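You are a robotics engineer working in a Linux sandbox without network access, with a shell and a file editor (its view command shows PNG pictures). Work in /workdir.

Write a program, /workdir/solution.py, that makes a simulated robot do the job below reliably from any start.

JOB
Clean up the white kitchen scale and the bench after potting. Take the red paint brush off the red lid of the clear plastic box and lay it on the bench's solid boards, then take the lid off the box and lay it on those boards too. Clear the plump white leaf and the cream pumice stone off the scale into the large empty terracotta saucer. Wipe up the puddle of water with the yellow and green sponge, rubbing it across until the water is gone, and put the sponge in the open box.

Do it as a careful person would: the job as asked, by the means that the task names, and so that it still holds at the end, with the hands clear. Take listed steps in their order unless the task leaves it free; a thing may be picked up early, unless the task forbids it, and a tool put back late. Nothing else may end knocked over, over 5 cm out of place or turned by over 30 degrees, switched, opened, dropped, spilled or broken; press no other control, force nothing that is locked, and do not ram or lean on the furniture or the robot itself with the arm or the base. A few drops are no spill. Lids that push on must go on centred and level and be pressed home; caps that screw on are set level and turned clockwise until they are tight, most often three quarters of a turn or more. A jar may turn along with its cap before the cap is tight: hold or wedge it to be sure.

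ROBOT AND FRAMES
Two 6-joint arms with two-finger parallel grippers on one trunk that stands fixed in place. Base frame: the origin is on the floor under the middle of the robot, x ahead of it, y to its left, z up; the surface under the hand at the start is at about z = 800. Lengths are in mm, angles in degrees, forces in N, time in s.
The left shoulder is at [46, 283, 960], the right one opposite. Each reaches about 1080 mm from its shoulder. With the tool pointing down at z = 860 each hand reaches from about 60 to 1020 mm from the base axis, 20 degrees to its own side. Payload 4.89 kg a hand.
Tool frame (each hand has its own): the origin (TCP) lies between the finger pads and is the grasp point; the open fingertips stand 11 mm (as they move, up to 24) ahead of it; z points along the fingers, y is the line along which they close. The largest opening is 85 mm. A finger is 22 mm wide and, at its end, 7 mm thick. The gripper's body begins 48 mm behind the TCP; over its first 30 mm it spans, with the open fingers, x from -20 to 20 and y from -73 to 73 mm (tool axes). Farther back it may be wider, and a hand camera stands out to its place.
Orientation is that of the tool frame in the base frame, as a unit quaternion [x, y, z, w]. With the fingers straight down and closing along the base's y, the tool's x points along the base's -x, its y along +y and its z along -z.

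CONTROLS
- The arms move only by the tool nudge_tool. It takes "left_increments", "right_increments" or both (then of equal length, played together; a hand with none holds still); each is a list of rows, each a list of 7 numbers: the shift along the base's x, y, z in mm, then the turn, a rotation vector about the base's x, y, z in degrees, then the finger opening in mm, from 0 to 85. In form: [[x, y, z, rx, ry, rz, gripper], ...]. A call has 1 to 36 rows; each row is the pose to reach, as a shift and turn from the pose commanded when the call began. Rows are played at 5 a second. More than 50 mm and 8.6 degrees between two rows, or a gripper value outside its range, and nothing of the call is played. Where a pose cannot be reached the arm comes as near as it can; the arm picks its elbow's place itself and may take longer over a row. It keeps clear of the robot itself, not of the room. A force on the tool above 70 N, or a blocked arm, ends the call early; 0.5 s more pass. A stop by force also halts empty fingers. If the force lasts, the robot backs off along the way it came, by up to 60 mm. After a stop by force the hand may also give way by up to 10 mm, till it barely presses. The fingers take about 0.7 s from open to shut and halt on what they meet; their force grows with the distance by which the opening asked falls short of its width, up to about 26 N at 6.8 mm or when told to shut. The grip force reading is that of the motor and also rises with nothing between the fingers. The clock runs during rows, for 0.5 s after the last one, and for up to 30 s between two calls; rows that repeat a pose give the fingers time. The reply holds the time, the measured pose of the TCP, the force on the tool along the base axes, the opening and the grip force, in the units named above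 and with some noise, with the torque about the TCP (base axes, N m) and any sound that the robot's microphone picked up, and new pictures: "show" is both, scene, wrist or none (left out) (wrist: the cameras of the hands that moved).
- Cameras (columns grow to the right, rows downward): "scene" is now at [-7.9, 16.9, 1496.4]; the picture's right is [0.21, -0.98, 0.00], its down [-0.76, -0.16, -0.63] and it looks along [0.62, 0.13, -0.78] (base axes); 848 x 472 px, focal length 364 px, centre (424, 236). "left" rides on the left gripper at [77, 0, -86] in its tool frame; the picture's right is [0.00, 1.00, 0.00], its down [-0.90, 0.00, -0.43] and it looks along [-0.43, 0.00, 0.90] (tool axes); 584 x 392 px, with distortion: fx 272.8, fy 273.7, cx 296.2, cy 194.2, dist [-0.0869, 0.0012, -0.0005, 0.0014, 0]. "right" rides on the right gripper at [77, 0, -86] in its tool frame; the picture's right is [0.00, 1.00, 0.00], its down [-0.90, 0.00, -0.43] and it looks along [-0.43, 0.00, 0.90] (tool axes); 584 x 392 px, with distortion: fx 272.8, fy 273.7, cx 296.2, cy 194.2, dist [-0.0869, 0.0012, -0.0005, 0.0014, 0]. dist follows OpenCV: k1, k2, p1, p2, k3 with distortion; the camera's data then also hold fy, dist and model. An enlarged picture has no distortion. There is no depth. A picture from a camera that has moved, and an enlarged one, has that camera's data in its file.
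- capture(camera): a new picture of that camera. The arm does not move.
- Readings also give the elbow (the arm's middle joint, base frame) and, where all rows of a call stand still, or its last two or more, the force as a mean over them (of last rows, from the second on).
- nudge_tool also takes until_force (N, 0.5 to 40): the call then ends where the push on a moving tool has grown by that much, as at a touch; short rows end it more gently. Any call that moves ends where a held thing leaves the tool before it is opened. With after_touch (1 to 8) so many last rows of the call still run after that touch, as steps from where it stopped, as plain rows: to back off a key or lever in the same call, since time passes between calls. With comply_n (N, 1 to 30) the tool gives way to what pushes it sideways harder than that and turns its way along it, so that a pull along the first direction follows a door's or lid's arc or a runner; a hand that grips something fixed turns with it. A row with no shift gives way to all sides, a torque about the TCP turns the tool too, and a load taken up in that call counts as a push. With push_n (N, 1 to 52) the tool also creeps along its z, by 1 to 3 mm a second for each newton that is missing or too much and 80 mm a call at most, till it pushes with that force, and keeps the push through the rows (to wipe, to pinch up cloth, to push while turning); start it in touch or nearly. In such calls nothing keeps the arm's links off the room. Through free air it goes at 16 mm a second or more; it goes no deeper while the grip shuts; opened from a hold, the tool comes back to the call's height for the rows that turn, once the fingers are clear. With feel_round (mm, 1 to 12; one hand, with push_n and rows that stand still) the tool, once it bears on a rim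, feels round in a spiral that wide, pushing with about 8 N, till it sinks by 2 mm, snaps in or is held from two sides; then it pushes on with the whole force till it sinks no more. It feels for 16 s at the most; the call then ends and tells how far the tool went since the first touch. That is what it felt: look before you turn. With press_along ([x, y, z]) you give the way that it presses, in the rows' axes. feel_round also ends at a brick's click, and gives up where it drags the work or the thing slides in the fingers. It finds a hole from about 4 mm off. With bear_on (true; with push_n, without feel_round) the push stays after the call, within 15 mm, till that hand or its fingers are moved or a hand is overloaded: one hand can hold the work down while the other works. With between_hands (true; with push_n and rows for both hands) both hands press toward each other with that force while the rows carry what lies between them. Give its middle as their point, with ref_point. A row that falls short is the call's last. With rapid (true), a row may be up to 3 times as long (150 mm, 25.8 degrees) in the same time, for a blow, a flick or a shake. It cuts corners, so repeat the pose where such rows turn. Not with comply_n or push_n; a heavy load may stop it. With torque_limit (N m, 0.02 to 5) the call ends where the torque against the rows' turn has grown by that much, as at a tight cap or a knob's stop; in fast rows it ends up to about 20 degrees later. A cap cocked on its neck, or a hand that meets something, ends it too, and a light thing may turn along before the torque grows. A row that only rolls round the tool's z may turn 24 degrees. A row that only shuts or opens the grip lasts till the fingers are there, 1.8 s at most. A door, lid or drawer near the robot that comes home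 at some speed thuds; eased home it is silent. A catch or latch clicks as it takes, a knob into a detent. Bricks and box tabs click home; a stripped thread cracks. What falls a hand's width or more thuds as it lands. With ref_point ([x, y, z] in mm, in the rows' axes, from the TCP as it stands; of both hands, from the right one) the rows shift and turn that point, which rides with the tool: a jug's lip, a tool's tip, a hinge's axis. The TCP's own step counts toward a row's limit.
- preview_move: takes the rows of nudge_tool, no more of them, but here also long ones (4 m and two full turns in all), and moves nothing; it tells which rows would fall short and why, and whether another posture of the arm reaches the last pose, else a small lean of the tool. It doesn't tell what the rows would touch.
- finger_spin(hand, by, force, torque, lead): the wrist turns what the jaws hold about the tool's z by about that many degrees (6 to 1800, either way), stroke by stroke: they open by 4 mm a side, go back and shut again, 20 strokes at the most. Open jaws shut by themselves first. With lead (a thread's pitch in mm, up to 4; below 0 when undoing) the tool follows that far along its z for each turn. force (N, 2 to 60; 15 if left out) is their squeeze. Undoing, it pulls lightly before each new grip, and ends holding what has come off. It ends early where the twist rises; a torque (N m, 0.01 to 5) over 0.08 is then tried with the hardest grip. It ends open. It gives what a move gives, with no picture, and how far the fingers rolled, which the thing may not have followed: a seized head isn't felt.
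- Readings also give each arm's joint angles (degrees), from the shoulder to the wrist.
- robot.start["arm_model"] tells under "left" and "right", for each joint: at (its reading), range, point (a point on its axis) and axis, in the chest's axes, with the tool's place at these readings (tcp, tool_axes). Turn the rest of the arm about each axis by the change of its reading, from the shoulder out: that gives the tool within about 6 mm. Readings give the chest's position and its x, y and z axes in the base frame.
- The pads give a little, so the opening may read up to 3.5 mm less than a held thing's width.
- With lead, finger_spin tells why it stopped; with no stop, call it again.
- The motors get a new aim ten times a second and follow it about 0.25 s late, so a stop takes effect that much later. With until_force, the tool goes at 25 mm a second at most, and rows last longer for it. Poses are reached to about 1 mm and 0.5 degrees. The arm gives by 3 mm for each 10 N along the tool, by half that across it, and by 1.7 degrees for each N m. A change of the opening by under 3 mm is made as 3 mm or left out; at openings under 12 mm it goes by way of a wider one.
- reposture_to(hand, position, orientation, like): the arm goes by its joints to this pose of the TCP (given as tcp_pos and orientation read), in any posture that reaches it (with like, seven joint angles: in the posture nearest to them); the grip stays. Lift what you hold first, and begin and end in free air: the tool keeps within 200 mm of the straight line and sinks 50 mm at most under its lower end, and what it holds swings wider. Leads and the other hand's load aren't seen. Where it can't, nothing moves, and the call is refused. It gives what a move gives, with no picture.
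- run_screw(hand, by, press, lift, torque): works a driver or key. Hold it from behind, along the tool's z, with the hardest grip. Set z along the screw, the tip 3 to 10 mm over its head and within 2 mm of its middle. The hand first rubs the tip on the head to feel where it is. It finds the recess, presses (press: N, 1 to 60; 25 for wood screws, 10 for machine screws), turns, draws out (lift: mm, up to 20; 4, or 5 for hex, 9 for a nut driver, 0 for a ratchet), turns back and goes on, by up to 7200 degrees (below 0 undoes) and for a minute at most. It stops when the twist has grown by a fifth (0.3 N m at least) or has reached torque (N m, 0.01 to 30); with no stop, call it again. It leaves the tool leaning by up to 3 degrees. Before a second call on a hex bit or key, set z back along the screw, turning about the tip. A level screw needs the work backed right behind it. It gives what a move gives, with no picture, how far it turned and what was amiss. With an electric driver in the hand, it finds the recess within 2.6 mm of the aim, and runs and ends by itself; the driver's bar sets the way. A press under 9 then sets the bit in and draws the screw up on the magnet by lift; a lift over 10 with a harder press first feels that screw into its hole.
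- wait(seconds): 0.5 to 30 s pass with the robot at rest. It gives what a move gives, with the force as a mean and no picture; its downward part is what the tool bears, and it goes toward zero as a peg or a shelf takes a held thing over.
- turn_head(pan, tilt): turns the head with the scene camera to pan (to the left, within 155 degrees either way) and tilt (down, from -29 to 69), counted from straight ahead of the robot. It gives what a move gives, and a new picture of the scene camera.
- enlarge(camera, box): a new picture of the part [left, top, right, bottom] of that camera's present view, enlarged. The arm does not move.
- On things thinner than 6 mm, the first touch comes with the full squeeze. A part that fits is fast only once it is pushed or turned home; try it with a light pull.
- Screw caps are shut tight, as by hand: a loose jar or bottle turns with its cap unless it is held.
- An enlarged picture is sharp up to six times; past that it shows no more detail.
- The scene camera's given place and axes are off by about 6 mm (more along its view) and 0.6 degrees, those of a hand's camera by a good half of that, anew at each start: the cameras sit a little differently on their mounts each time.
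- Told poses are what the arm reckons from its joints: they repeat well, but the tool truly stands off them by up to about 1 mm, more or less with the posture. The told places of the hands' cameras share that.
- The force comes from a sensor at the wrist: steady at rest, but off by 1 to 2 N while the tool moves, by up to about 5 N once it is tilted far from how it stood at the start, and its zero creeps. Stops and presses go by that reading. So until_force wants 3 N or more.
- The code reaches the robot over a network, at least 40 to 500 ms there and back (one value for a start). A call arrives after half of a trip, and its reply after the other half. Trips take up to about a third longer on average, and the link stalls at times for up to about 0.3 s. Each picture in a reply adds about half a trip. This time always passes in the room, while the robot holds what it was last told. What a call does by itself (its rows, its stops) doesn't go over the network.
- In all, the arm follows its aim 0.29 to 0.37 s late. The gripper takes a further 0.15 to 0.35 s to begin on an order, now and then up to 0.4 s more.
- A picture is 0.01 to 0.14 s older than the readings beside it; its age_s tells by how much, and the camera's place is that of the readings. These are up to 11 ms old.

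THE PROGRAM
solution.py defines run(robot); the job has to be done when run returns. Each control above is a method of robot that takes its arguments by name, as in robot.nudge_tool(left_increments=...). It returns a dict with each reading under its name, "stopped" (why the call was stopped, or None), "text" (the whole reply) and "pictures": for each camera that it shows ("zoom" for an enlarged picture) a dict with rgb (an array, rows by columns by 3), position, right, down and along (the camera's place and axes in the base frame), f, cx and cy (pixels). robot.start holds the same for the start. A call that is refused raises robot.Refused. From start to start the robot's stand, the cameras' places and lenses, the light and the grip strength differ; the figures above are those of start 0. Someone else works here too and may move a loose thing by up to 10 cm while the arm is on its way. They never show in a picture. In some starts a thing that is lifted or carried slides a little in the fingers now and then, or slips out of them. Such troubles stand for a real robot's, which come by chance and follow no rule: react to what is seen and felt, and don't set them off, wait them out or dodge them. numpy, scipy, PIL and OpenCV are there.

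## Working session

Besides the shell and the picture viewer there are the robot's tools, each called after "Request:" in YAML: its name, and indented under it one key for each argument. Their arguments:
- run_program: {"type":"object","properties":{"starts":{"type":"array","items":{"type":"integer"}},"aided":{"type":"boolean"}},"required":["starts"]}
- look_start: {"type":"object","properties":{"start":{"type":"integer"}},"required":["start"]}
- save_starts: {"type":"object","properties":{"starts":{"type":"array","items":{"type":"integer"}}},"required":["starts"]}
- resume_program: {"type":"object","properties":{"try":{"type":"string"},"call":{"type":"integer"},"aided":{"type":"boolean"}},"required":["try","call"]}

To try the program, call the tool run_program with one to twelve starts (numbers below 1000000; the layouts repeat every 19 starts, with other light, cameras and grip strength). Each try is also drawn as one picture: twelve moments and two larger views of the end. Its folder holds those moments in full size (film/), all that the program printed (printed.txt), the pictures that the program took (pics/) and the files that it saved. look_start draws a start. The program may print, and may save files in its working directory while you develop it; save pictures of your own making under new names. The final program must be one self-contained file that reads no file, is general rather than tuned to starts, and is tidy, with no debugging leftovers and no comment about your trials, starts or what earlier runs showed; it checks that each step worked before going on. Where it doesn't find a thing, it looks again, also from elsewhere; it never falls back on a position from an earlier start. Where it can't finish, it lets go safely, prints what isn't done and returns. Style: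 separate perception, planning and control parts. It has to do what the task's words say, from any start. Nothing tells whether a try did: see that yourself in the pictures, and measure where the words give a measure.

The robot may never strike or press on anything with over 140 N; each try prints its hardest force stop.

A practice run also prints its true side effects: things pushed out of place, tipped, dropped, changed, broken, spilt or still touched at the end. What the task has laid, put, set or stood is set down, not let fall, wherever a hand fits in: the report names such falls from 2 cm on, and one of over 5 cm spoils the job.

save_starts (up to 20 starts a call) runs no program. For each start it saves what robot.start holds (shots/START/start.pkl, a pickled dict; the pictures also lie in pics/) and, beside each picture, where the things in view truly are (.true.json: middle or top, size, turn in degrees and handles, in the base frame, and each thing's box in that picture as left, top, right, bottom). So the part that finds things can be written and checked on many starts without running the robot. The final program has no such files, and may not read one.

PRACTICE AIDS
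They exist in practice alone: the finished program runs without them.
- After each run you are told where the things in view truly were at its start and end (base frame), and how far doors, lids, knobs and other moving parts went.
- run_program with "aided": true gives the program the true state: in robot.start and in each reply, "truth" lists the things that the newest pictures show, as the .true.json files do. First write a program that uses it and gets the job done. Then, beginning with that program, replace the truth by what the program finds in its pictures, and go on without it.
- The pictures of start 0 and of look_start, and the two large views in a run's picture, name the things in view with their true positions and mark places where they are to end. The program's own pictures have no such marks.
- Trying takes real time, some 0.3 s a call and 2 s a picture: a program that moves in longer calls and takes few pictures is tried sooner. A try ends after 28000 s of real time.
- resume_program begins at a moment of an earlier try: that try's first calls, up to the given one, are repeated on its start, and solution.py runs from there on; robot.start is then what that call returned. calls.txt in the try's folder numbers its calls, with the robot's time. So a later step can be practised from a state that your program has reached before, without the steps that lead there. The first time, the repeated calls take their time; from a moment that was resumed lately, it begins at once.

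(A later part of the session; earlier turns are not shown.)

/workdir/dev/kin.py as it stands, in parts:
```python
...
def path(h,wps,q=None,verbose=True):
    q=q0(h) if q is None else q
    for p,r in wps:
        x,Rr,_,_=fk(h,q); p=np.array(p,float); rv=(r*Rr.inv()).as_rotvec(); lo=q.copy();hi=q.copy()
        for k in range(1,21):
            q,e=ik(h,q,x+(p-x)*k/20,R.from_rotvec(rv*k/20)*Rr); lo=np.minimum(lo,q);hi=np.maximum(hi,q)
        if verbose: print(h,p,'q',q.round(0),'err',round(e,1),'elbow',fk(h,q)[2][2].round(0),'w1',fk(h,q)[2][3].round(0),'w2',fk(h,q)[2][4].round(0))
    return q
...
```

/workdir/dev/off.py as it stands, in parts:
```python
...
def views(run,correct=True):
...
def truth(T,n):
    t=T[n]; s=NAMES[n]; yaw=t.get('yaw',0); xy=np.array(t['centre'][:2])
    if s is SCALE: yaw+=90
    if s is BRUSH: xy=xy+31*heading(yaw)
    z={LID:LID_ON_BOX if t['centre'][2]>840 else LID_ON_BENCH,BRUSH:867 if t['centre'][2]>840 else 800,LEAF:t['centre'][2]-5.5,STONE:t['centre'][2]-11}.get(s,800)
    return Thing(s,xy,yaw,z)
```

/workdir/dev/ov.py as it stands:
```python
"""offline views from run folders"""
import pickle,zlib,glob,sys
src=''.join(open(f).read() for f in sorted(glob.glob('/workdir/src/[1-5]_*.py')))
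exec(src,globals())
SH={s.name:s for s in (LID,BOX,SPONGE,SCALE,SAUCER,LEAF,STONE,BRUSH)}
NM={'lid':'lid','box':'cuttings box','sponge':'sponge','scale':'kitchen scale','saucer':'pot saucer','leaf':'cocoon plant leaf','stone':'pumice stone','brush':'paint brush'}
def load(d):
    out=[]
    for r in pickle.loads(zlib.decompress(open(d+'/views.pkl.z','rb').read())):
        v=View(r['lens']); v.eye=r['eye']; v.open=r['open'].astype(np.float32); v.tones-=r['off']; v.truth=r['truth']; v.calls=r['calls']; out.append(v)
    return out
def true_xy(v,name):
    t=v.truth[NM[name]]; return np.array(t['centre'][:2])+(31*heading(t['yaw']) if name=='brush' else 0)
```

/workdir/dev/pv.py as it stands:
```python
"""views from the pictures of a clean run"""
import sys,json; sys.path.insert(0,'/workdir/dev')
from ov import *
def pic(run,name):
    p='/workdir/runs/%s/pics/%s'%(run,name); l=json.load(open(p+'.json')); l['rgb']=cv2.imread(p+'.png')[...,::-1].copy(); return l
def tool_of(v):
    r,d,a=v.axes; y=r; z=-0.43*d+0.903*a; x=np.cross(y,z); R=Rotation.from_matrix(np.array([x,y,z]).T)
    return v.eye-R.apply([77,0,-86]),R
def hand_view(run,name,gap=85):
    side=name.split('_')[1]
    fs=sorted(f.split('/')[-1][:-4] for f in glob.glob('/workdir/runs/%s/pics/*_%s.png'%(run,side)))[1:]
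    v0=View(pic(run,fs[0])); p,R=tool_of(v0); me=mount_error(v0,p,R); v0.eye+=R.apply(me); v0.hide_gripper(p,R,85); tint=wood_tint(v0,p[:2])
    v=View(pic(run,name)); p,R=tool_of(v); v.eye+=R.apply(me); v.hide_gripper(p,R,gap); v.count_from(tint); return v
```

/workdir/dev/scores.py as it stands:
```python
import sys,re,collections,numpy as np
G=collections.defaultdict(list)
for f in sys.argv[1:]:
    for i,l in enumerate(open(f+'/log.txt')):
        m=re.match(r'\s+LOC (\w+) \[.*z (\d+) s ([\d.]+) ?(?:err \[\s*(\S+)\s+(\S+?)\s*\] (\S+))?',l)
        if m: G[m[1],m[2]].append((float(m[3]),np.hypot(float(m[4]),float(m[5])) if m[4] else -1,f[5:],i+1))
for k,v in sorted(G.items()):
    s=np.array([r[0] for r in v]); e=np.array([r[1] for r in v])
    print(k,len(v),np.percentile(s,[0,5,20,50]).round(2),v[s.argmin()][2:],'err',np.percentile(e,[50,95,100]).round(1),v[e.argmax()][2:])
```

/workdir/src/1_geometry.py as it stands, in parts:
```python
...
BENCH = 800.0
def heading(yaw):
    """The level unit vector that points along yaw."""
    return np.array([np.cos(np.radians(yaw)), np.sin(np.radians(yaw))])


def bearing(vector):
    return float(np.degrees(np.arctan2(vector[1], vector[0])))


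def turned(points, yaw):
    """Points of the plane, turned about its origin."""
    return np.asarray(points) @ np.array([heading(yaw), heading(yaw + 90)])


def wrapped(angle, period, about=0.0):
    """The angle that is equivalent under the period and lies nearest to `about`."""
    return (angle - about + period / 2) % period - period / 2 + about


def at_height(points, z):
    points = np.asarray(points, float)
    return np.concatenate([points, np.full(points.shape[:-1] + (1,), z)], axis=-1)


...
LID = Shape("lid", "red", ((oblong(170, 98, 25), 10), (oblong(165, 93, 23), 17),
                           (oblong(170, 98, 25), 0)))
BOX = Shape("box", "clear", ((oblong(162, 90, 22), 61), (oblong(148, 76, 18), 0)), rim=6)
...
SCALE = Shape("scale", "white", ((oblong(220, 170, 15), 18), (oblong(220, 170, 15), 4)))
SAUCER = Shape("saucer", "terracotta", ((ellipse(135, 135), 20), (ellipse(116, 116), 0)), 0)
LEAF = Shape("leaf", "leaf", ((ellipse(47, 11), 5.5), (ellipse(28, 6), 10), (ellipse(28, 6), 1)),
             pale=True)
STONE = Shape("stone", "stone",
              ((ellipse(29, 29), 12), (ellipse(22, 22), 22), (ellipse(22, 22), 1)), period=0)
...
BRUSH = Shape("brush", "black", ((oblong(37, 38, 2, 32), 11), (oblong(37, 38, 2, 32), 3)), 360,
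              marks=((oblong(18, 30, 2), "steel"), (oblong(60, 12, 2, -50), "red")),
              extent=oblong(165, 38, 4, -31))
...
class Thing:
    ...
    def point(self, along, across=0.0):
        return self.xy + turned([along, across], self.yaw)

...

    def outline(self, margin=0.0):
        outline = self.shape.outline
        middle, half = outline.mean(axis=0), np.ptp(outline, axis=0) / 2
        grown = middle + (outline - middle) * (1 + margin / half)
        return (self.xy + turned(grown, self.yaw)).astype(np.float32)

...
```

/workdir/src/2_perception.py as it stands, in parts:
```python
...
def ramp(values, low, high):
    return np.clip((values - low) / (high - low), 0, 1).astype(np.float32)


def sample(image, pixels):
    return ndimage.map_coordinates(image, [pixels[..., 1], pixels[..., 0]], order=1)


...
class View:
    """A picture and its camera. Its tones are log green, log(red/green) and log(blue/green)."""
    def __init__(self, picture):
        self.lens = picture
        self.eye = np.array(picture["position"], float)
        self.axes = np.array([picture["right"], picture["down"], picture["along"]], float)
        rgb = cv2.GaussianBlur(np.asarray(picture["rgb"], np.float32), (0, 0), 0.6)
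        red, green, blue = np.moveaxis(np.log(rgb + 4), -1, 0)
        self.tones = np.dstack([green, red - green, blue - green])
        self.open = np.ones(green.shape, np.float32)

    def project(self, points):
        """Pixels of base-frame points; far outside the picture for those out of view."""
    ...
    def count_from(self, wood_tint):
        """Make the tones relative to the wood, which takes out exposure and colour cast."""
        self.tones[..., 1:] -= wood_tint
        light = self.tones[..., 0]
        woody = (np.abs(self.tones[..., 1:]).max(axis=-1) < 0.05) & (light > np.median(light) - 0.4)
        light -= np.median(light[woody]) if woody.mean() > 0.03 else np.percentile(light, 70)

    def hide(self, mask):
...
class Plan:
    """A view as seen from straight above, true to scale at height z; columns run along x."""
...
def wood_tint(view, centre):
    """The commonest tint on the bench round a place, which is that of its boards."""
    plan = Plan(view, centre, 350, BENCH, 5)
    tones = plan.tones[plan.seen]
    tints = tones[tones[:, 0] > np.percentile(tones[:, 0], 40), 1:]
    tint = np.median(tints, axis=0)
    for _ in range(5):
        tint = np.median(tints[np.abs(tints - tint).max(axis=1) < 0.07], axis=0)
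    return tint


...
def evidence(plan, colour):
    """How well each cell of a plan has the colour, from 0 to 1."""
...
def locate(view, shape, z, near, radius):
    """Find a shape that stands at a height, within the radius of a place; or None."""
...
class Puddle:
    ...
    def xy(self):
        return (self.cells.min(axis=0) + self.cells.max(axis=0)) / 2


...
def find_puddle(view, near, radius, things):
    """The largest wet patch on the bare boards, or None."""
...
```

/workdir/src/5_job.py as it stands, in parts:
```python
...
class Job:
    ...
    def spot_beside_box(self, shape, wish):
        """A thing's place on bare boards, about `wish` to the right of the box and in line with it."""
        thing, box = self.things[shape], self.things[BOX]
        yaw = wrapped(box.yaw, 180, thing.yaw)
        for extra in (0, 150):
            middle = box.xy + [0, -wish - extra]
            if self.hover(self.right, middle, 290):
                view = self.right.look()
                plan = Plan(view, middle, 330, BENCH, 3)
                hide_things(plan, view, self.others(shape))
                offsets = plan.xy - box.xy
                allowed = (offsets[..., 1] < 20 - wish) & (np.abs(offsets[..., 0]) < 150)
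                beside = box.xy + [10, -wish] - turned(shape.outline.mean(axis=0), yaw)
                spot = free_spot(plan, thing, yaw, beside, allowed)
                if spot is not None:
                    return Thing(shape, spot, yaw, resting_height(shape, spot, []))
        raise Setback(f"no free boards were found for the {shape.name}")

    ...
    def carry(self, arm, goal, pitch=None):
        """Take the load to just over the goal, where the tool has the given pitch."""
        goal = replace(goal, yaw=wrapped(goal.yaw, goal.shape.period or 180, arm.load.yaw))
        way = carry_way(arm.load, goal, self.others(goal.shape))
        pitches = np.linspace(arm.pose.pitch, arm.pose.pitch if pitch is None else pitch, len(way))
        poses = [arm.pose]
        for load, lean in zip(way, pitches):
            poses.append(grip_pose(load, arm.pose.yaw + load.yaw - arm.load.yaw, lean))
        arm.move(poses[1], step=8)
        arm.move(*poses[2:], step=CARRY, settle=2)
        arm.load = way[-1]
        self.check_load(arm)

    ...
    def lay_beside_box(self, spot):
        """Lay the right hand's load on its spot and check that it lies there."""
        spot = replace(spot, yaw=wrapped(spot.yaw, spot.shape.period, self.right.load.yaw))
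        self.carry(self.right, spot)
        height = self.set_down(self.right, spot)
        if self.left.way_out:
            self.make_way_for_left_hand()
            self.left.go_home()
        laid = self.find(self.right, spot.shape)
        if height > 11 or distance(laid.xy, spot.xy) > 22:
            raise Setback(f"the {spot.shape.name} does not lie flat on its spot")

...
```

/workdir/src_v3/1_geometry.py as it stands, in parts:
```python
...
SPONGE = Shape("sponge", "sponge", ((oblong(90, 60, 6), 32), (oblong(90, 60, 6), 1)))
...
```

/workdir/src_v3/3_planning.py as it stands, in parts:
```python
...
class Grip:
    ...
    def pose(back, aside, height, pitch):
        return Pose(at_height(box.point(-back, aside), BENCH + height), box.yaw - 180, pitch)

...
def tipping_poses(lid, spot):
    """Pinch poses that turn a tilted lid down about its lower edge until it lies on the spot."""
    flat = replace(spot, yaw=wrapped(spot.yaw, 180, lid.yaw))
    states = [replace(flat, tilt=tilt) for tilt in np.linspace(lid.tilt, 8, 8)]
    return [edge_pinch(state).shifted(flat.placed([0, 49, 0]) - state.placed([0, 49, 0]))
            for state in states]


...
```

Request:
run_program:
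  starts: [1078,1035,1009,1055,1081,1056]
  aided: true

```text
start 1078: the program ran to its end; ended at 357 s after 187 calls; force stops 0; side effects: none; picture: runs/033_start1078/film.png
truly, at the start (base frame, mm): paint brush middle [667.0, -315.0, 872.0], turned 11.0 degrees; potting bench top [760.0, -300.0, 800.0], turned -90.0 degrees; cuttings box middle [650.0, -300.0, 830.0], turned 1.0 degrees; cocoon plant leaf middle [691.0, 155.0, 823.0], turned -90.0 degrees; pot saucer middle [890.0, 120.0, 810.0], turned -90.0 degrees; pumice stone middle [692.0, 83.0, 829.0], turned -88.0 degrees; sponge middle [670.0, -100.0, 816.0]; lid middle [650.0, -300.0, 859.0], turned 1.0 degrees; kitchen scale tare button middle [584.0, 65.0, 819.0], slid to -0.0 (shut 0.0, open 2.0); kitchen scale middle [670.0, 120.0, 809.0], turned -90.0 degrees; shrivelled leaf middle [843.0, -532.0, 803.0], turned -55.0 degrees; tool drawer middle [716.0, -300.0, 705.0], slid to 0.0 (shut 0.0, open 320.0); lid middle [900.0, 255.0, 894.0], turned -90.0 degrees
truly, at the end (base frame, mm): paint brush middle [662.0, -601.0, 806.0], turned 0.0 degrees; potting bench top [760.0, -300.0, 800.0], turned -90.0 degrees; cuttings box middle [650.0, -300.0, 830.0], turned 1.0 degrees; cocoon plant leaf middle [911.0, 119.0, 810.0], turned 1.0 degrees; pot saucer middle [890.0, 120.0, 810.0], turned -90.0 degrees; pumice stone middle [867.0, 123.0, 816.0], turned -90.0 degrees; sponge middle [644.0, -299.0, 820.0]; lid middle [659.0, -442.0, 813.0], turned 0.0 degrees; kitchen scale tare button middle [584.0, 65.0, 819.0], slid to -0.0 (shut 0.0, open 2.0); kitchen scale middle [670.0, 120.0, 809.0], turned -90.0 degrees
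truly, parts that move: kitchen scale tare button slides from 0 (shut) to 2 (open) mm: -0 at the start, -0 to -0 on the way, -0 at the end; tool drawer slides from 0 (shut) to 320 (open) mm: 0 at the start, 0 to 0 on the way, 0 at the end; label drawer slides from 0 (shut) to 320 (open) mm: 0 at the start, 0 to 0 on the way, 0 at the end; sprung prong of the tweezer spoon turns from 0 (shut) to 15 (open) degrees: -0 at the start, -0 to -0 on the way, -0 at the end; cloth drawer slides from 0 (shut) to 320 (open) mm: 0 at the start, 0 to 0 on the way, 0 at the end
The job is done.

start 1035: the program ran to its end; ended at 350 s after 234 calls; force stops 0; side effects: none; picture: runs/033_start1035/film.png
truly, at the start (base frame, mm): paint brush middle [667.0, -265.0, 872.0], turned 11.0 degrees; potting bench top [760.0, -250.0, 800.0], turned -90.0 degrees; cuttings box middle [650.0, -250.0, 830.0], turned 1.0 degrees; cocoon plant leaf middle [691.0, 205.0, 823.0], turned -90.0 degrees; pot saucer middle [890.0, 170.0, 810.0], turned -90.0 degrees; pumice stone middle [692.0, 133.0, 829.0], turned -88.0 degrees; sponge middle [670.0, -50.0, 816.0]; lid middle [650.0, -250.0, 859.0], turned 1.0 degrees; kitchen scale tare button middle [584.0, 115.0, 819.0], slid to -0.0 (shut 0.0, open 2.0); kitchen scale middle [670.0, 170.0, 809.0], turned -90.0 degrees
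truly, at the end (base frame, mm): paint brush middle [662.0, -549.0, 806.0], turned 1.0 degrees; potting bench top [760.0, -250.0, 800.0], turned -90.0 degrees; cuttings box middle [652.0, -249.0, 830.0], turned 0.0 degrees; cocoon plant leaf middle [917.0, 168.0, 810.0], turned 180.0 degrees; pot saucer middle [890.0, 170.0, 810.0], turned -90.0 degrees; pumice stone middle [866.0, 174.0, 816.0], turned -88.0 degrees; sponge middle [646.0, -248.0, 820.0]; lid middle [658.0, -392.0, 813.0], turned 0.0 degrees; kitchen scale tare button middle [584.0, 115.0, 819.0], slid to -0.0 (shut 0.0, open 2.0); kitchen scale middle [670.0, 170.0, 809.0], turned -90.0 degrees
truly, parts that move: kitchen scale tare button slides from 0 (shut) to 2 (open) mm: -0 at the start, -0 to -0 on the way, -0 at the end; label drawer slides from 0 (shut) to 320 (open) mm: 0 at the start, 0 to 0 on the way, 0 at the end; tool drawer slides from 0 (shut) to 320 (open) mm: 0 at the start, 0 to 0 on the way, 0 at the end; sprung prong of the tweezer spoon turns from 0 (shut) to 15 (open) degrees: -0 at the start, -0 to -0 on the way, -0 at the end; cloth drawer slides from 0 (shut) to 320 (open) mm: 0 at the start, 0 to 0 on the way, 0 at the end
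The job is done.

start 1009: the program ran to its end; ended at 339 s after 188 calls; force stops 0; side effects: none; picture: runs/033_start1009/film.png
truly, at the start (base frame, mm): paint brush middle [667.0, -315.0, 872.0], turned 11.0 degrees; potting bench top [760.0, -300.0, 800.0], turned -90.0 degrees; cuttings box middle [650.0, -300.0, 830.0], turned 1.0 degrees; cocoon plant leaf middle [691.0, 155.0, 823.0], turned -90.0 degrees; pot saucer middle [890.0, 120.0, 810.0], turned -90.0 degrees; pumice stone middle [692.0, 83.0, 829.0], turned -88.0 degrees; sponge middle [670.0, -100.0, 816.0]; kitchen scale tare button middle [584.0, 65.0, 819.0], slid to -0.0 (shut 0.0, open 2.0); lid middle [650.0, -300.0, 859.0], turned 1.0 degrees; kitchen scale middle [670.0, 120.0, 809.0], turned -90.0 degrees; lid middle [900.0, 255.0, 894.0], turned -90.0 degrees
truly, at the end (base frame, mm): paint brush middle [662.0, -600.0, 806.0], turned 1.0 degrees; potting bench top [760.0, -300.0, 800.0], turned -90.0 degrees; cuttings box middle [653.0, -299.0, 830.0], turned 0.0 degrees; cocoon plant leaf middle [908.0, 120.0, 810.0], turned 0.0 degrees; pot saucer middle [890.0, 120.0, 810.0], turned -90.0 degrees; pumice stone middle [867.0, 119.0, 816.0], turned -89.0 degrees; sponge middle [648.0, -299.0, 820.0]; lid middle [659.0, -442.0, 813.0], turned 0.0 degrees; kitchen scale tare button middle [584.0, 65.0, 819.0], slid to -0.0 (shut 0.0, open 2.0); kitchen scale middle [670.0, 120.0, 809.0], turned -90.0 degrees
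truly, parts that move: kitchen scale tare button slides from 0 (shut) to 2 (open) mm: -0 at the start, -0 to -0 on the way, -0 at the end; label drawer slides from 0 (shut) to 320 (open) mm: 0 at the start, 0 to 0 on the way, 0 at the end; tool drawer slides from 0 (shut) to 320 (open) mm: 0 at the start, 0 to 0 on the way, 0 at the end; sprung prong of the tweezer spoon turns from 0 (shut) to 15 (open) degrees: -0 at the start, -0 to -0 on the way, -0 at the end; cloth drawer slides from 0 (shut) to 320 (open) mm: 0 at the start, 0 to 0 on the way, 0 at the end
The job is done.

start 1055: the program ran to its end; ended at 319 s after 190 calls; force stops 0; side effects: none; picture: runs/033_start1055/film.png
truly, at the start (base frame, mm): paint brush middle [667.0, -315.0, 872.0], turned 11.0 degrees; potting bench top [760.0, -300.0, 800.0], turned -90.0 degrees; cuttings box middle [650.0, -300.0, 830.0], turned 1.0 degrees; cocoon plant leaf middle [691.0, 155.0, 823.0], turned -90.0 degrees; pot saucer middle [890.0, 120.0, 810.0], turned -90.0 degrees; pumice stone middle [692.0, 83.0, 829.0], turned -88.0 degrees; sponge middle [670.0, -100.0, 816.0]; kitchen scale tare button middle [584.0, 65.0, 819.0], slid to -0.0 (shut 0.0, open 2.0); kitchen scale middle [670.0, 120.0, 809.0], turned -90.0 degrees; lid middle [650.0, -300.0, 859.0], turned 1.0 degrees; lid middle [900.0, 255.0, 894.0], turned -90.0 degrees; label drawer middle [717.0, 238.0, 705.0], slid to 0.0 (shut 0.0, open 320.0); fertiliser jar middle [900.0, 255.0, 849.0], turned -90.0 degrees
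truly, at the end (base frame, mm): paint brush middle [662.0, -601.0, 806.0], turned 1.0 degrees; potting bench top [760.0, -300.0, 800.0], turned -90.0 degrees; cuttings box middle [650.0, -300.0, 830.0], turned 1.0 degrees; cocoon plant leaf middle [905.0, 120.0, 810.0], turned 0.0 degrees; pot saucer middle [890.0, 120.0, 810.0], turned -90.0 degrees; pumice stone middle [866.0, 121.0, 816.0], turned -89.0 degrees; sponge middle [641.0, -300.0, 820.0]; lid middle [657.0, -443.0, 813.0], turned 0.0 degrees; kitchen scale tare button middle [584.0, 65.0, 819.0], slid to -0.0 (shut 0.0, open 2.0); kitchen scale middle [670.0, 120.0, 809.0], turned -90.0 degrees
truly, parts that move: kitchen scale tare button slides from 0 (shut) to 2 (open) mm: -0 at the start, -0 to -0 on the way, -0 at the end; label drawer slides from 0 (shut) to 320 (open) mm: 0 at the start, 0 to 0 on the way, 0 at the end; tool drawer slides from 0 (shut) to 320 (open) mm: 0 at the start, 0 to 0 on the way, 0 at the end; sprung prong of the tweezer spoon turns from 0 (shut) to 15 (open) degrees: -0 at the start, -0 to -0 on the way, -0 at the end; cloth drawer slides from 0 (shut) to 320 (open) mm: 0 at the start, 0 to 0 on the way, 0 at the end
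The job is done.

start 1081: the program ran to its end; ended at 461 s after 237 calls; force stops 0; side effects: none; picture: runs/033_start1081/film.png
truly, at the start (base frame, mm): paint brush middle [717.0, -265.0, 872.0], turned 11.0 degrees; cuttings box middle [700.0, -250.0, 830.0], turned 1.0 degrees; cocoon plant leaf middle [741.0, 205.0, 823.0], turned -90.0 degrees; pot saucer middle [940.0, 170.0, 810.0], turned -90.0 degrees; pumice stone middle [742.0, 133.0, 829.0], turned -88.0 degrees; sponge middle [720.0, -50.0, 816.0]; kitchen scale tare button middle [634.0, 115.0, 819.0], slid to -0.0 (shut 0.0, open 2.0); lid middle [700.0, -250.0, 859.0], turned 1.0 degrees; kitchen scale middle [720.0, 170.0, 809.0], turned -90.0 degrees
truly, at the end (base frame, mm): paint brush middle [711.0, -550.0, 806.0], turned 0.0 degrees; potting bench top [810.0, -250.0, 800.0], turned -90.0 degrees; cuttings box middle [700.0, -249.0, 830.0], turned 0.0 degrees; cocoon plant leaf middle [961.0, 171.0, 810.0], turned 0.0 degrees; pot saucer middle [940.0, 170.0, 810.0], turned -90.0 degrees; pumice stone middle [915.0, 170.0, 816.0], turned -88.0 degrees; sponge middle [694.0, -249.0, 820.0]; lid middle [710.0, -392.0, 813.0], turned 0.0 degrees; kitchen scale tare button middle [634.0, 115.0, 819.0], slid to -0.0 (shut 0.0, open 2.0); kitchen scale middle [720.0, 170.0, 809.0], turned -90.0 degrees
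truly, parts that move: kitchen scale tare button slides from 0 (shut) to 2 (open) mm: -0 at the start, -0 to -0 on the way, -0 at the end; label drawer slides from 0 (shut) to 320 (open) mm: 0 at the start, 0 to 0 on the way, 0 at the end; tool drawer slides from 0 (shut) to 320 (open) mm: 0 at the start, 0 to 0 on the way, 0 at the end; sprung prong of the tweezer spoon turns from 0 (shut) to 15 (open) degrees: -0 at the start, -0 to -0 on the way, -0 at the end; cloth drawer slides from 0 (shut) to 320 (open) mm: 0 at the start, 0 to 0 on the way, 0 at the end
Setback: what the right hand held has slipped out.
Setback: what the right hand held has slipped out.
The job is done.

start 1056: the program ran to its end; ended at 339 s after 190 calls; force stops 0; side effects: none; picture: runs/033_start1056/film.png
truly, at the start (base frame, mm): paint brush middle [717.0, -265.0, 872.0], turned 11.0 degrees; potting bench top [810.0, -250.0, 800.0], turned -90.0 degrees; cuttings box middle [700.0, -250.0, 830.0], turned 1.0 degrees; cocoon plant leaf middle [741.0, 205.0, 823.0], turned -90.0 degrees; pot saucer middle [940.0, 170.0, 810.0], turned -90.0 degrees; pumice stone middle [742.0, 133.0, 829.0], turned -88.0 degrees; sponge middle [720.0, -50.0, 816.0]; lid middle [700.0, -250.0, 859.0], turned 1.0 degrees; kitchen scale tare button middle [634.0, 115.0, 819.0], slid to -0.0 (shut 0.0, open 2.0); kitchen scale middle [720.0, 170.0, 809.0], turned -90.0 degrees
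truly, at the end (base frame, mm): paint brush middle [711.0, -550.0, 806.0], turned 1.0 degrees; potting bench top [810.0, -250.0, 800.0], turned -90.0 degrees; cuttings box middle [701.0, -248.0, 830.0], turned 0.0 degrees; cocoon plant leaf middle [961.0, 167.0, 810.0], turned 0.0 degrees; pot saucer middle [940.0, 170.0, 810.0], turned -90.0 degrees; pumice stone middle [915.0, 175.0, 816.0], turned -89.0 degrees; sponge middle [694.0, -249.0, 820.0]; lid middle [709.0, -391.0, 813.0], turned -1.0 degrees; kitchen scale tare button middle [634.0, 115.0, 819.0], slid to -0.0 (shut 0.0, open 2.0); kitchen scale middle [720.0, 170.0, 809.0], turned -90.0 degrees
truly, parts that move: kitchen scale tare button slides from 0 (shut) to 2 (open) mm: -0 at the start, -0 to -0 on the way, -0 at the end; label drawer slides from 0 (shut) to 320 (open) mm: 0 at the start, 0 to 0 on the way, 0 at the end; tool drawer slides from 0 (shut) to 320 (open) mm: 0 at the start, 0 to 0 on the way, 0 at the end; sprung prong of the tweezer spoon turns from 0 (shut) to 15 (open) degrees: -0 at the start, -0 to -0 on the way, -0 at the end; cloth drawer slides from 0 (shut) to 320 (open) mm: 0 at the start, 0 to 0 on the way, 0 at the end
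The job is done.
```

```bash
cd /workdir && python3 dev/scores.py runs/033*; echo; grep -E "LOC|PUDDLE" runs/033_start1035/log.txt | awk '{print NR": "$0}' | sed -n '20,90p' | cut -c1-80; grep -h PUDDLE runs/033*/log.txt | tr '\n' ' '
```

```text
('box', '800') 12 [0.4  0.5  0.69 0.72] ('033_start1055', 219) err [1.  4.1 6.3] ('033_start1055', 219)
('brush', '800') 9 [0.89 0.89 0.89 0.9 ] ('033_start1035', 40) err [2.1 3.8 4. ] ('033_start1009', 40)
('brush', '868') 20 [0.73 0.74 0.76 0.85] ('033_start1055', 18) err [1.6 3.6 3.7] ('033_start1009', 21)
('leaf', '800') 3 [0.72 0.72 0.72 0.73] ('033_start1035', 103) err [10.9 12.3 12.4] ('033_start1035', 103)
('leaf', '804') 6 [0.84 0.84 0.84 0.84] ('033_start1009', 127) err [1.5 2.1 2.1] ('033_start1078', 128)
('leaf', '818') 15 [0.62 0.63 0.63 0.75] ('033_start1035', 104) err [1.9 6.7 6.8] ('033_start1035', 104)
('lid', '805') 6 [0.95 0.95 0.95 0.95] ('033_start1009', 86) err [2.  3.  3.3] ('033_start1009', 86)
('lid', '851') 32 [0.63 0.67 0.82 0.9 ] ('033_start1056', 4) err [ 1.2 14.  20. ] ('033_start1035', 4)
('saucer', '800') 43 [0.65 0.69 0.75 0.84] ('033_start1035', 169) err [ 1.2 18.7 25. ] ('033_start1035', 7)
('scale', '800') 24 [0.75 0.75 0.78 0.94] ('033_start1056', 6) err [ 1.8 15.3 27.7] ('033_start1035', 6)
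('sponge', '800') 18 [0.74 0.77 0.79 0.86] ('033_start1056', 176) err [ 2.4 15.1 20.6] ('033_start1035', 5)
('sponge', '804') 6 [0.91 0.91 0.91 0.91] ('033_start1009', 229) err [1.3 2.9 3.1] ('033_start1056', 233)
('stone', '804') 6 [0.84 0.84 0.86 0.87] ('033_start1055', 163) err [2.8 3.9 4.2] ('033_start1081', 212)
('stone', '818') 18 [0.83 0.83 0.84 0.87] ('033_start1055', 101) err [3.  3.8 3.8] ('033_start1078', 141)

20:    LOC leaf [691. 198.] yaw 90 z 818 s 0.63 err [-0.2 -6.6] -0
21:    LOC leaf [690. 193.] yaw -88 z 800 s 0.72 err [ -0.9 -12.4] 2
22:    LOC leaf [691. 198.] yaw 89 z 818 s 0.62 err [-0.3 -6.8] -1
23:    LOC saucer [890. 168.] yaw 0 z 800 s 0.84 err [ 0.1 -2.5] 0
24:    LOC saucer [914. 176.] yaw 0 z 800 s 0.65 err [24.1  6.5] 0
25:    LOC saucer [889. 170.] yaw 0 z 800 s 0.85 err [-1.3 -0.1] 0
26:    LOC leaf [918. 167.] yaw -1 z 804 s 0.84 err [ 1.2 -1.4] -1
27:    LOC scale [668. 169.] yaw -1 z 800 s 0.93 err [-1.6 -0.7] -1
28:    LOC saucer [889. 169.] yaw 0 z 800 s 0.84 err [-1.1 -0.6] 0
29:    LOC stone [689. 132.] yaw 0 z 818 s 0.90 err [-3.1 -1. ] 0
30:    LOC stone [689. 132.] yaw 0 z 818 s 0.90 err [-3.  -0.8] 0
31:    LOC saucer [890. 170.] yaw 0 z 800 s 0.73 err [-0.4 -0.2] 0
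32:    LOC saucer [889. 169.] yaw 0 z 800 s 0.81 err [-1.2 -0.6] 0
33:    LOC stone [864. 173.] yaw 0 z 804 s 0.88 err [-2.2 -1.4] 0
34:    PUDDLE (array([850., -48.]), np.int64(3132))
35:    LOC sponge [669. -48.] yaw -1 z 800 s 0.91 err [-0.7  1.5] -1
36:    LOC sponge [668. -50.] yaw -1 z 800 s 0.82 err [-2.2  0.4] -1
37:    PUDDLE None
38:    LOC box [ 651. -248.] yaw -0 z 800 s 0.70 err [-0.4  0.8] -0
39:    LOC sponge [ 646. -247.] yaw -1 z 804 s 0.92 err [0.4 1. ] -1
40:    LOC box [ 651. -248.] yaw -0 z 800 s 0.69 err [-1.1  0.6] -0
   PUDDLE (array([ 846., -108.]), np.int64(2904))    PUDDLE (array([850., -98.]), np.int64(3220))    PUDDLE None    PUDDLE (array([870., -40.]), np.int64(2676))    PUDDLE (array([850., -48.]), np.int64(3132))    PUDDLE None    PUDDLE (array([845., -97.]), np.int64(3000))    PUDDLE (array([850., -99.]), np.int64(3156))    PUDDLE None    PUDDLE (array([909., -52.]), np.int64(3080))    PUDDLE (array([904., -46.]), np.int64(3300))    PUDDLE None    PUDDLE (array([ 856., -102.]), np.int64(2956))    PUDDLE (array([ 850., -100.]), np.int64(3300))    PUDDLE None    PUDDLE (array([885., -48.]), np.int64(2876))    PUDDLE (array([902., -49.]), np.int64(3284))    PUDDLE None 
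```

```bash
cd /workdir && grep -n -B4 -A6 "left the tool" runs/033_start1081/log.txt | cut -c1-200
```

```text
27-22 t52 r 2 [ 748. -261.  940.] gap 58.3 gf 0.0 F [-0.1, 0.4, 0.1] 
28-23 t55 r 9 [ 747. -260.  894.] gap 58.0 gf 0.2 F [0.0, 0.2, 0.0] 
29-24 t57 r 3 [ 747. -260.  895.] gap 38.3 gf 34.8 F [0.3, 0.1, 1.3] 
30-25 t59 r 3 [ 747. -260.  911.] gap 38.3 gf 0.0 F [0.1, 0.4, -0.2] 
31:26 t60 r 22 [ 747. -263.  913.] gap 0.0 gf 27.5 F [0.0, 0.6, 0.1] stopped in row 1 (right hand): the held thing left the tool; the commanded pose is now the measured one
32-27 t61 r 4 [ 747. -262.  953.] gap 0.0 gf 27.5 F [0.2, 0.1, -0.5] 
33-28 t64 r 11 [ 500. -449. 1100.] gap 85.3 gf 0.0 F [0.3, 0.5, -0.1] 
34-30 t68 r 9 [ 700. -251.  990.] gap 85.3 gf 0.1 F [0.1, 0.4, 0.5] 
35-31 capture taken
36-   LOC lid [ 700. -251.] yaw 1 z 851 s 0.82 err [ 0.1 -0.5] -0
37-33 t71 r 4 [ 747. -263.  990.] gap 85.3 gf 0.2 F [0.2, 0.2, 0.3] 
--
46-41 t88 r 9 [ 748. -261.  894.] gap 58.0 gf 0.1 F [0.1, -0.4, 0.0] 
47-42 t91 r 3 [ 748. -261.  894.] gap 38.3 gf 35.5 F [0.2, 0.0, 0.2] 
48-43 t92 r 3 [ 748. -261.  912.] gap 38.3 gf 35.8 F [0.1, -0.3, -0.8] 
49-      true paint brush [719.0, -266.0, 873.0] -> [719.0, -266.0, 890.0] 10.0 1
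50:44 t95 r 22 [ 746. -358.  864.] gap 0.0 gf 29.2 F [0.4, 0.3, -0.1] stopped in row 9 (right hand): the held thing left the tool; the commanded pose is now the measured one
51-      true paint brush [719.0, -266.0, 890.0] -> [737.0, -356.0, 806.0] -19.0 0
52-45 t96 r 4 [ 746. -358.  905.] gap 0.0 gf 28.6 F [0.0, 0.2, 0.0] 
53-46 t98 r 2 [ 746. -358.  950.] gap 0.0 gf 28.9 F [0.1, 0.0, -0.3] 
54-47 t101 r 10 [ 499. -449. 1100.] gap 85.3 gf 0.1 F [0.4, 0.3, 0.0] 
55-49 t104 r 9 [ 700. -250.  989.] gap 85.3 gf 0.1 F [0.4, 0.0, -0.3] 
56-50 capture taken
```

```bash
cd /workdir && sed -n '96,190p' runs/033_start1035/log.txt | cut -c1-130 | grep -v "preview" | head -50; grep -c preview runs/033_start1035/log.txt;  sed -n '214,235p' runs/033_start1055/log.txt | cut -c1-130; ls runs/033_start1055/pics/*right.png | tail -4;  ls runs/033_start1035/pics/*left.png | tr '\n' ' ' | sed 's#runs/033_start1035/pics/##g'
```

```text
83 capture taken
   LOC leaf [692. 206.] yaw 89 z 818 s 0.73 err [0.9 1.2] -1
84 capture taken
   LOC stone [689. 133.] yaw 0 z 818 s 0.86 err [-3.5 -0.4] 0
85 t166 l 19 [692. 206. 895.] gap 31.6 gf 0.1 F [0.5, 1.0, 0.0] 
86 capture taken
   LOC leaf [691. 198.] yaw 90 z 818 s 0.63 err [-0.2 -6.6] -0
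   LOC leaf [690. 193.] yaw -88 z 800 s 0.72 err [ -0.9 -12.4] 2
   LOC leaf [691. 198.] yaw 89 z 818 s 0.62 err [-0.3 -6.8] -1
87 t175 l 2 [691. 198. 890.] gap 31.6 gf 0.0 F [-0.1, 0.5, 0.5] 
88 t178 l 9 [691. 198. 845.] gap 31.6 gf 0.1 F [0.6, 0.0, -0.5] 
89 t180 l 3 [691. 198. 845.] gap 11.6 gf 28.8 F [0.4, 0.2, -0.2] 
91 t181 l 2 [691. 198. 861.] gap 11.6 gf 28.6 F [0.6, 0.5, 0.1] 
      true cocoon plant leaf [691.0, 205.0, 823.0] -> [691.0, 205.0, 839.0] -91.0 30
92 t187 l 25 [908. 170. 861.] gap 11.6 gf 28.1 F [-0.1, 0.9, -0.1] 
      true cocoon plant leaf [691.0, 205.0, 839.0] -> [916.0, 170.0, 839.0] 180.0 30
93 capture taken
   LOC saucer [890. 168.] yaw 0 z 800 s 0.84 err [ 0.1 -2.5] 0
94 t189 l 2 [909. 168. 851.] gap 11.6 gf 28.9 F [0.4, 0.9, 0.0] 
      true cocoon plant leaf [916.0, 170.0, 839.0] -> [917.0, 168.0, 829.0] 180.0 30
95 t192 l 19 [910. 168. 832.] gap 11.6 gf 29.1 F [-0.2, 0.2, 0.4] stopped in row 15 (left hand): TOUCH
      true cocoon plant leaf [917.0, 168.0, 829.0] -> [917.0, 168.0, 810.0] 180.0 30
96 t194 l 3 [910. 168. 832.] gap 25.2 gf 0.0 F [-0.1, 0.2, -0.1] 
97 t196 l 5 [910. 168. 882.] gap 25.2 gf 0.1 F [0.8, 0.7, -0.2] 
143 t203 l 2 [909. 167. 950.] gap 25.2 gf 0.0 F [0.3, 1.4, 0.6] 
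146 t209 l 25 [ 527.  311. 1088.] gap 84.7 gf 0.1 F [-0.1, -0.2, -0.8] 
147 t211 l 4 [ 480.  329. 1100.] gap 84.7 gf 0.1 F [0.8, -0.3, -0.2] 
148 turn_head 
   LOC saucer [914. 176.] yaw 0 z 800 s 0.65 err [24.1  6.5] 0
151 t216 l 12 [874. 177. 986.] gap 84.7 gf 0.0 F [0.9, 0.8, -0.5] 
152 capture taken
   LOC saucer [889. 170.] yaw 0 z 800 s 0.85 err [-1.3 -0.1] 0
155 t219 l 5 [909. 168. 931.] gap 84.7 gf 0.0 F [0.5, 0.2, -0.4] 
156 capture taken
   LOC leaf [918. 167.] yaw -1 z 804 s 0.84 err [ 1.2 -1.4] -1
159 t226 l 9 [ 668.  170. 1030.] gap 84.7 gf 0.1 F [0.9, 0.9, -0.2] 
160 capture taken
   LOC scale [668. 169.] yaw -1 z 800 s 0.93 err [-1.6 -0.7] -1
162 t229 l 7 [889. 170. 990.] gap 84.7 gf 0.1 F [0.6, 0.9, -0.9] 
163 capture taken
   LOC saucer [889. 169.] yaw 0 z 800 s 0.84 err [-1.1 -0.6] 0
165 t232 l 8 [688. 134. 930.] gap 84.7 gf 0.1 F [0.5, 1.1, 0.1] 
166 capture taken
   LOC stone [689. 132.] yaw 0 z 818 s 0.90 err [-3.1 -1. ] 0
167 t234 l 3 [689. 133. 895.] gap 51.9 gf 0.2 F [0.4, 0.4, 0.8] 
168 capture taken
   LOC stone [689. 132.] yaw 0 z 818 s 0.90 err [-3.  -0.8] 0
169 t236 l 2 [689. 133. 890.] gap 51.9 gf 0.1 F [0.6, 0.7, -0.2] 
170 t239 l 9 [689. 132. 845.] gap 51.9 gf 0.1 F [0.5, 1.5, 0.5] 
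48
177 capture taken
   PUDDLE None
179 t300 r 14 [ 660. -300.  955.] gap 41.2 gf 4.2 F [0.4, 0.4, -0.4] 
      true sponge [861.0, -223.0, 859.0] -> [681.0, -299.0, 910.0] None None
180 capture taken
   LOC box [ 644. -300.] yaw -1 z 800 s 0.40 err [-6.3 -0.4] -2
181 t303 r 4 [ 636. -301.  954.] gap 41.2 gf 4.3 F [0.5, -0.1, -0.4] 
      true sponge [681.0, -299.0, 910.0] -> [658.0, -300.0, 909.0] None None
182 t308 r 24 [ 636. -300.  883.] gap 41.2 gf 3.8 F [-0.6, 0.2, 0.8] 
      true sponge [658.0, -300.0, 909.0] -> [660.0, -300.0, 842.0] None None
183 t310 r 3 [ 636. -300.  883.] gap 58.3 gf 0.9 F [-0.3, 0.0, 0.1] 
184 t312 r 3 [ 636. -300.  883.] gap 70.5 gf 0.0 F [-0.4, 0.2, 0.5] 
      true sponge [660.0, -300.0, 845.0] -> [641.0, -300.0, 820.0] None None
185 t313 r 5 [ 636. -300.  933.] gap 70.5 gf 0.1 F [0.0, 0.2, -0.9] 
187 t315 r 4 [ 644. -300.  989.] gap 85.1 gf 0.0 F [-0.2, -0.2, -0.6] 
188 capture taken
   LOC sponge [ 641. -301.] yaw -2 z 804 s 0.92 err [ 0.  -0.8] -2
189 capture taken
   LOC box [ 649. -301.] yaw 0 z 800 s 0.69 err [-1.  -0.5] -1
190 t319 r 8 [ 501. -450. 1100.] gap 85.1 gf 0.0 F [0.7, 0.2, 0.0] 
runs/033_start1055/pics/210_right.png
runs/033_start1055/pics/213_right.png
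runs/033_start1055/pics/222_right.png
runs/033_start1055/pics/223_right.png
000_left.png 007_left.png 097_left.png 101_left.png 105_left.png 106_left.png 109_left.png 118_left.png 179_left.png 183_left.png 188_left.png 191_left.png 194_left.png 196_left.png 204_left.png 212_left.png 215_left.png 
```

```bash
cd /workdir && cat > dev/t22.py <<'E'
from ov import *
rows=[]
for d in sys.argv[1:]:
    V=load('runs/'+d); v=[v for v in V if any(c[0]=='box' for c in v.calls)][0]; c=true_xy(v,'box')
    p=Plan(v,c,130,861,1); px=v.project(at_height(p.xy,861)).astype(np.float32)
    rgb=cv2.remap(np.asarray(v.lens['rgb'])[...,::-1].copy(),px,None,cv2.INTER_LINEAR)
    up=lambda a:cv2.cvtColor(np.clip(a*255,0,255).astype(np.uint8),cv2.COLOR_GRAY2BGR)
    cool=p.tones[...,2]-p.tones[...,1]; t=locate(v,BOX,800,c,130); print(d,t and ((t.xy-c).round(1),round(t.score,2)))
    rows.append(np.hstack([cv2.resize(np.asarray(v.lens['rgb'])[...,::-1],(389,261)),rgb,up(evidence(p,'clear')*p.seen),up((cool*4+.3)*p.seen)]))
cv2.imwrite('viz/a.png',np.vstack(rows))
E
python3 dev/t22.py 033_start1055 033_start1009 033_start1056 019_start6
```

```text
033_start1055 (array([-6. , -0.3]), 0.41)
033_start1009 (array([-1. , -0.5]), 0.59)
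033_start1056 (array([0.4, 0.9]), 0.75)
019_start6 (array([-1.1, -0.4]), 0.61)
```

View /workdir/viz/a.png

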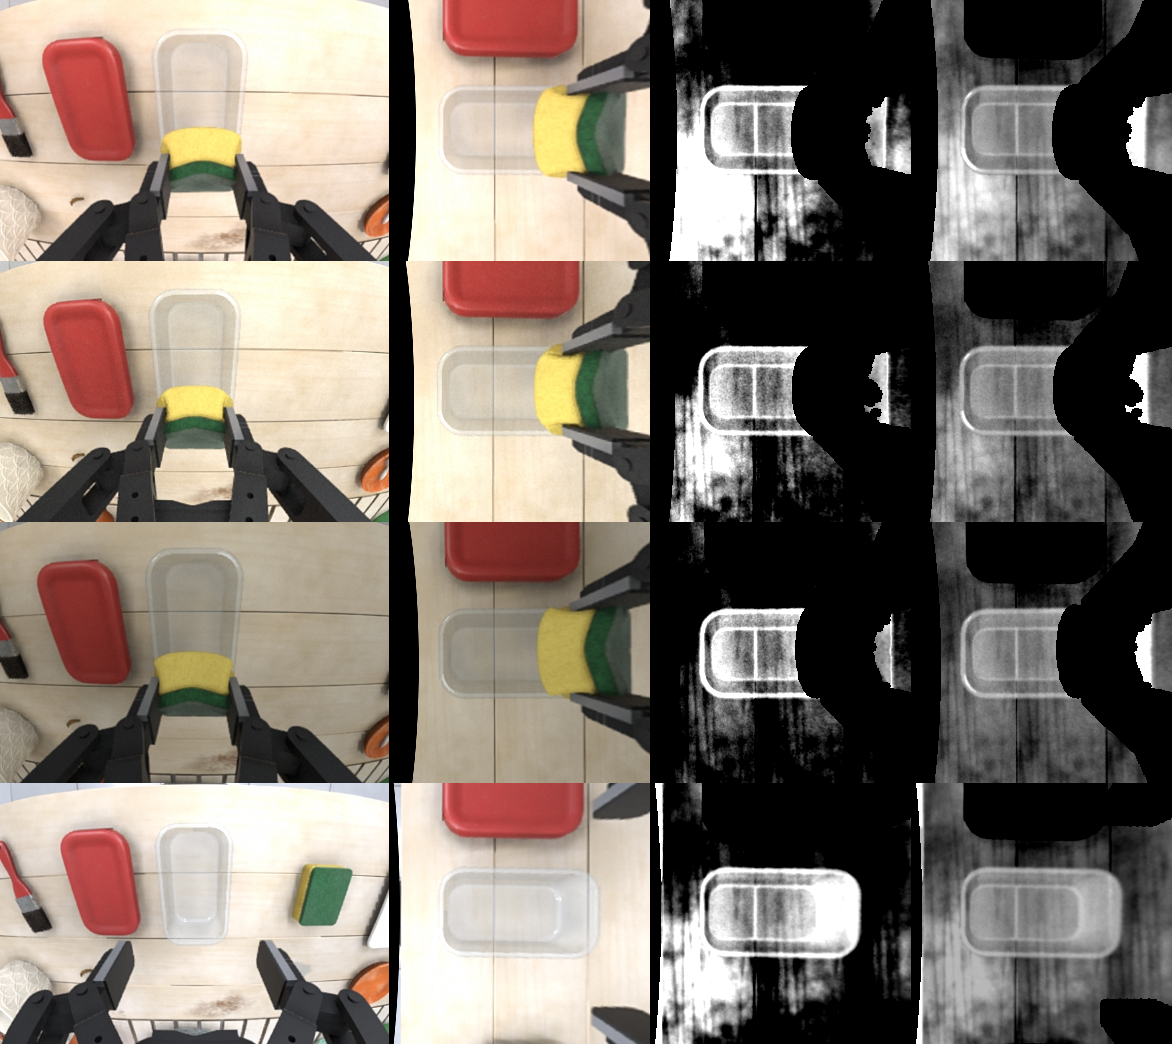

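```bash
cd /workdir && python3 - <<'E'
import sys; sys.path.insert(0,'dev'); from sub import sub
sub(2,'''        self.open = np.ones(green.shape, np.float32)
''','''        self.open = np.ones(green.shape, np.float32)
        self.glare = ramp(rgb[..., 0], 244, 252)    # where the red is near the end of its range
''')
sub(2,'''        self.tones[..., 1:] -= wood_tint
        light = self.tones[..., 0]
''','''        self.tones[..., 1:] -= wood_tint
        light, red, blue = np.moveaxis(self.tones, -1, 0)
        # In a glare the red is cut off; between wood and grey it can be told from the blue.
        red += self.glare * np.maximum(np.minimum(-0.7 * blue, 0) - red, 0)
''')
sub(2,'''    plan = Plan(view, centre, 350, BENCH, 5)
    tones = plan.tones[plan.seen]
    tints = tones[tones[:, 0] > np.percentile(tones[:, 0], 40), 1:]
''','''    plan = Plan(view, centre, 350, BENCH, 5)
    glare = sample(view.glare, view.project(at_height(plan.xy, BENCH)))
    tones = plan.tones[plan.seen & (glare < 0.5)]
    tints = tones[tones[:, 0] > np.percentile(tones[:, 0], 40), 1:]
''')
sub(5,'''        goal = replace(goal, yaw=wrapped(goal.yaw, goal.shape.period or 180, arm.load.yaw))
        way = carry_way''','''        way = carry_way''')
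sub(5,'''        spot = replace(spot, yaw=wrapped(spot.yaw, spot.shape.period, self.right.load.yaw))
        self.carry(self.right, spot)
''','''        spot = spot.facing(self.right.load.yaw - self.right.pose.yaw)
        self.carry(self.right, spot)
''')
sub(5,'''        yaw = wrapped(box.yaw, 180, thing.yaw)
        for extra''','''        yaw = wrapped(box.yaw, 180)
        for extra''')
sub(1,'''    def outline(self, margin=0.0):
''','''    def facing(self, yaw):
        """The thing on the same ground, turned end for end if that brings it nearer to yaw."""
        middle, yaw = self.shape.outline.mean(axis=0), wrapped(self.yaw, 180, yaw)
        return replace(self, xy=self.point(*middle) - turned(middle, yaw), yaw=yaw)

    def outline(self, margin=0.0):
''')
sub(3,'''    flat = replace(spot, yaw=wrapped(spot.yaw, 180, lid.yaw))
''','''    flat = spot.facing(lid.yaw)
''')
E
cat > dev/ov.py <<'E'
"""offline views from run folders"""
import pickle,zlib,glob,sys
src=''.join(open(f).read() for f in sorted(glob.glob('/workdir/src/[1-5]_*.py')))
exec(src,globals())
SH={s.name:s for s in (LID,BOX,SPONGE,SCALE,SAUCER,LEAF,STONE,BRUSH)}
NM={'lid':'lid','box':'cuttings box','sponge':'sponge','scale':'kitchen scale','saucer':'pot saucer','leaf':'cocoon plant leaf','stone':'pumice stone','brush':'paint brush'}
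def load(d):
    out=[]; tints={}
    for r in pickle.loads(zlib.decompress(open(d+'/views.pkl.z','rb').read())):
        v=View(r['lens']); v.eye=r['eye']; v.open=r['open'].astype(np.float32); v.truth=r['truth']; v.calls=r['calls']
        key=tuple(np.round(r['off'][1:],3))
        if v.eye[2]>1300: tint=wood_tint(v,750*heading(bearing(v.axes[2])))
        else: tint=tints[key] if key in tints else tints.setdefault(key,wood_tint(v,v.eye[:2]+[77,0]))
        v.count_from(tint); v.tint=tint; v.old=r['off']; out.append(v)
    return out
def true_xy(v,name):
    t=v.truth[NM[name]]; return np.array(t['centre'][:2])+(31*heading(t['yaw']) if name=='brush' else 0)
E
python3 dev/t22.py 033_start1055 033_start1009 033_start1056 019_start6
cat > dev/t23.py <<'E'
from pv import *
import json
ims=[]
for n,pan in (('003',0),('004',-25),('005',25)):
    v=View(pic('027_start42',n+'_scene')); tint=wood_tint(v,750*heading(pan)); v.count_from(tint); print(pan,tint)
    for sh,z in ((LID,851),(SPONGE,800),(SCALE,800),(SAUCER,800)):
        t=locate(v,sh,z,720*heading(pan),450); print('  ',sh.name,t and (t.xy.round(),round(t.score,2)))
    p=find_puddle(v,720*heading(pan),450,[]); print('   puddle',p and (p.xy,p.area))
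E
python3 dev/t23.py
```

```text
033_start1055 (array([ 0.4, -0.1]), 0.62)
033_start1009 (array([-1.2, -0.4]), 0.74)
033_start1056 (array([0.4, 0.9]), 0.75)
019_start6 (array([-0.8, -0.4]), 0.67)
0 [ 0.11635296 -0.16507682]
   lid (array([ 660., -197.]), 0.72)
   sponge (array([681.,   6.]), 0.84)
   scale None
   saucer (array([903., 226.]), 0.56)
   puddle (array([915., 371.]), np.int64(1412))
-25 [ 0.11238693 -0.15653068]
   lid (array([ 662., -199.]), 0.72)
   sponge (array([684.,   4.]), 0.85)
   scale (array([ 252., -169.]), 0.54)
   saucer (array([1067., -438.]), 0.44)
   puddle (array([ 685.54160667, -697.28514845]), np.int64(928))
25 [ 0.11847825 -0.1674822 ]
   lid None
   sponge (array([677.,   7.]), 0.85)
   scale (array([246., 196.]), 0.5)
   saucer (array([898., 226.]), 0.55)
   puddle (array([438.54160667, 432.28514845]), np.int64(2844))
```

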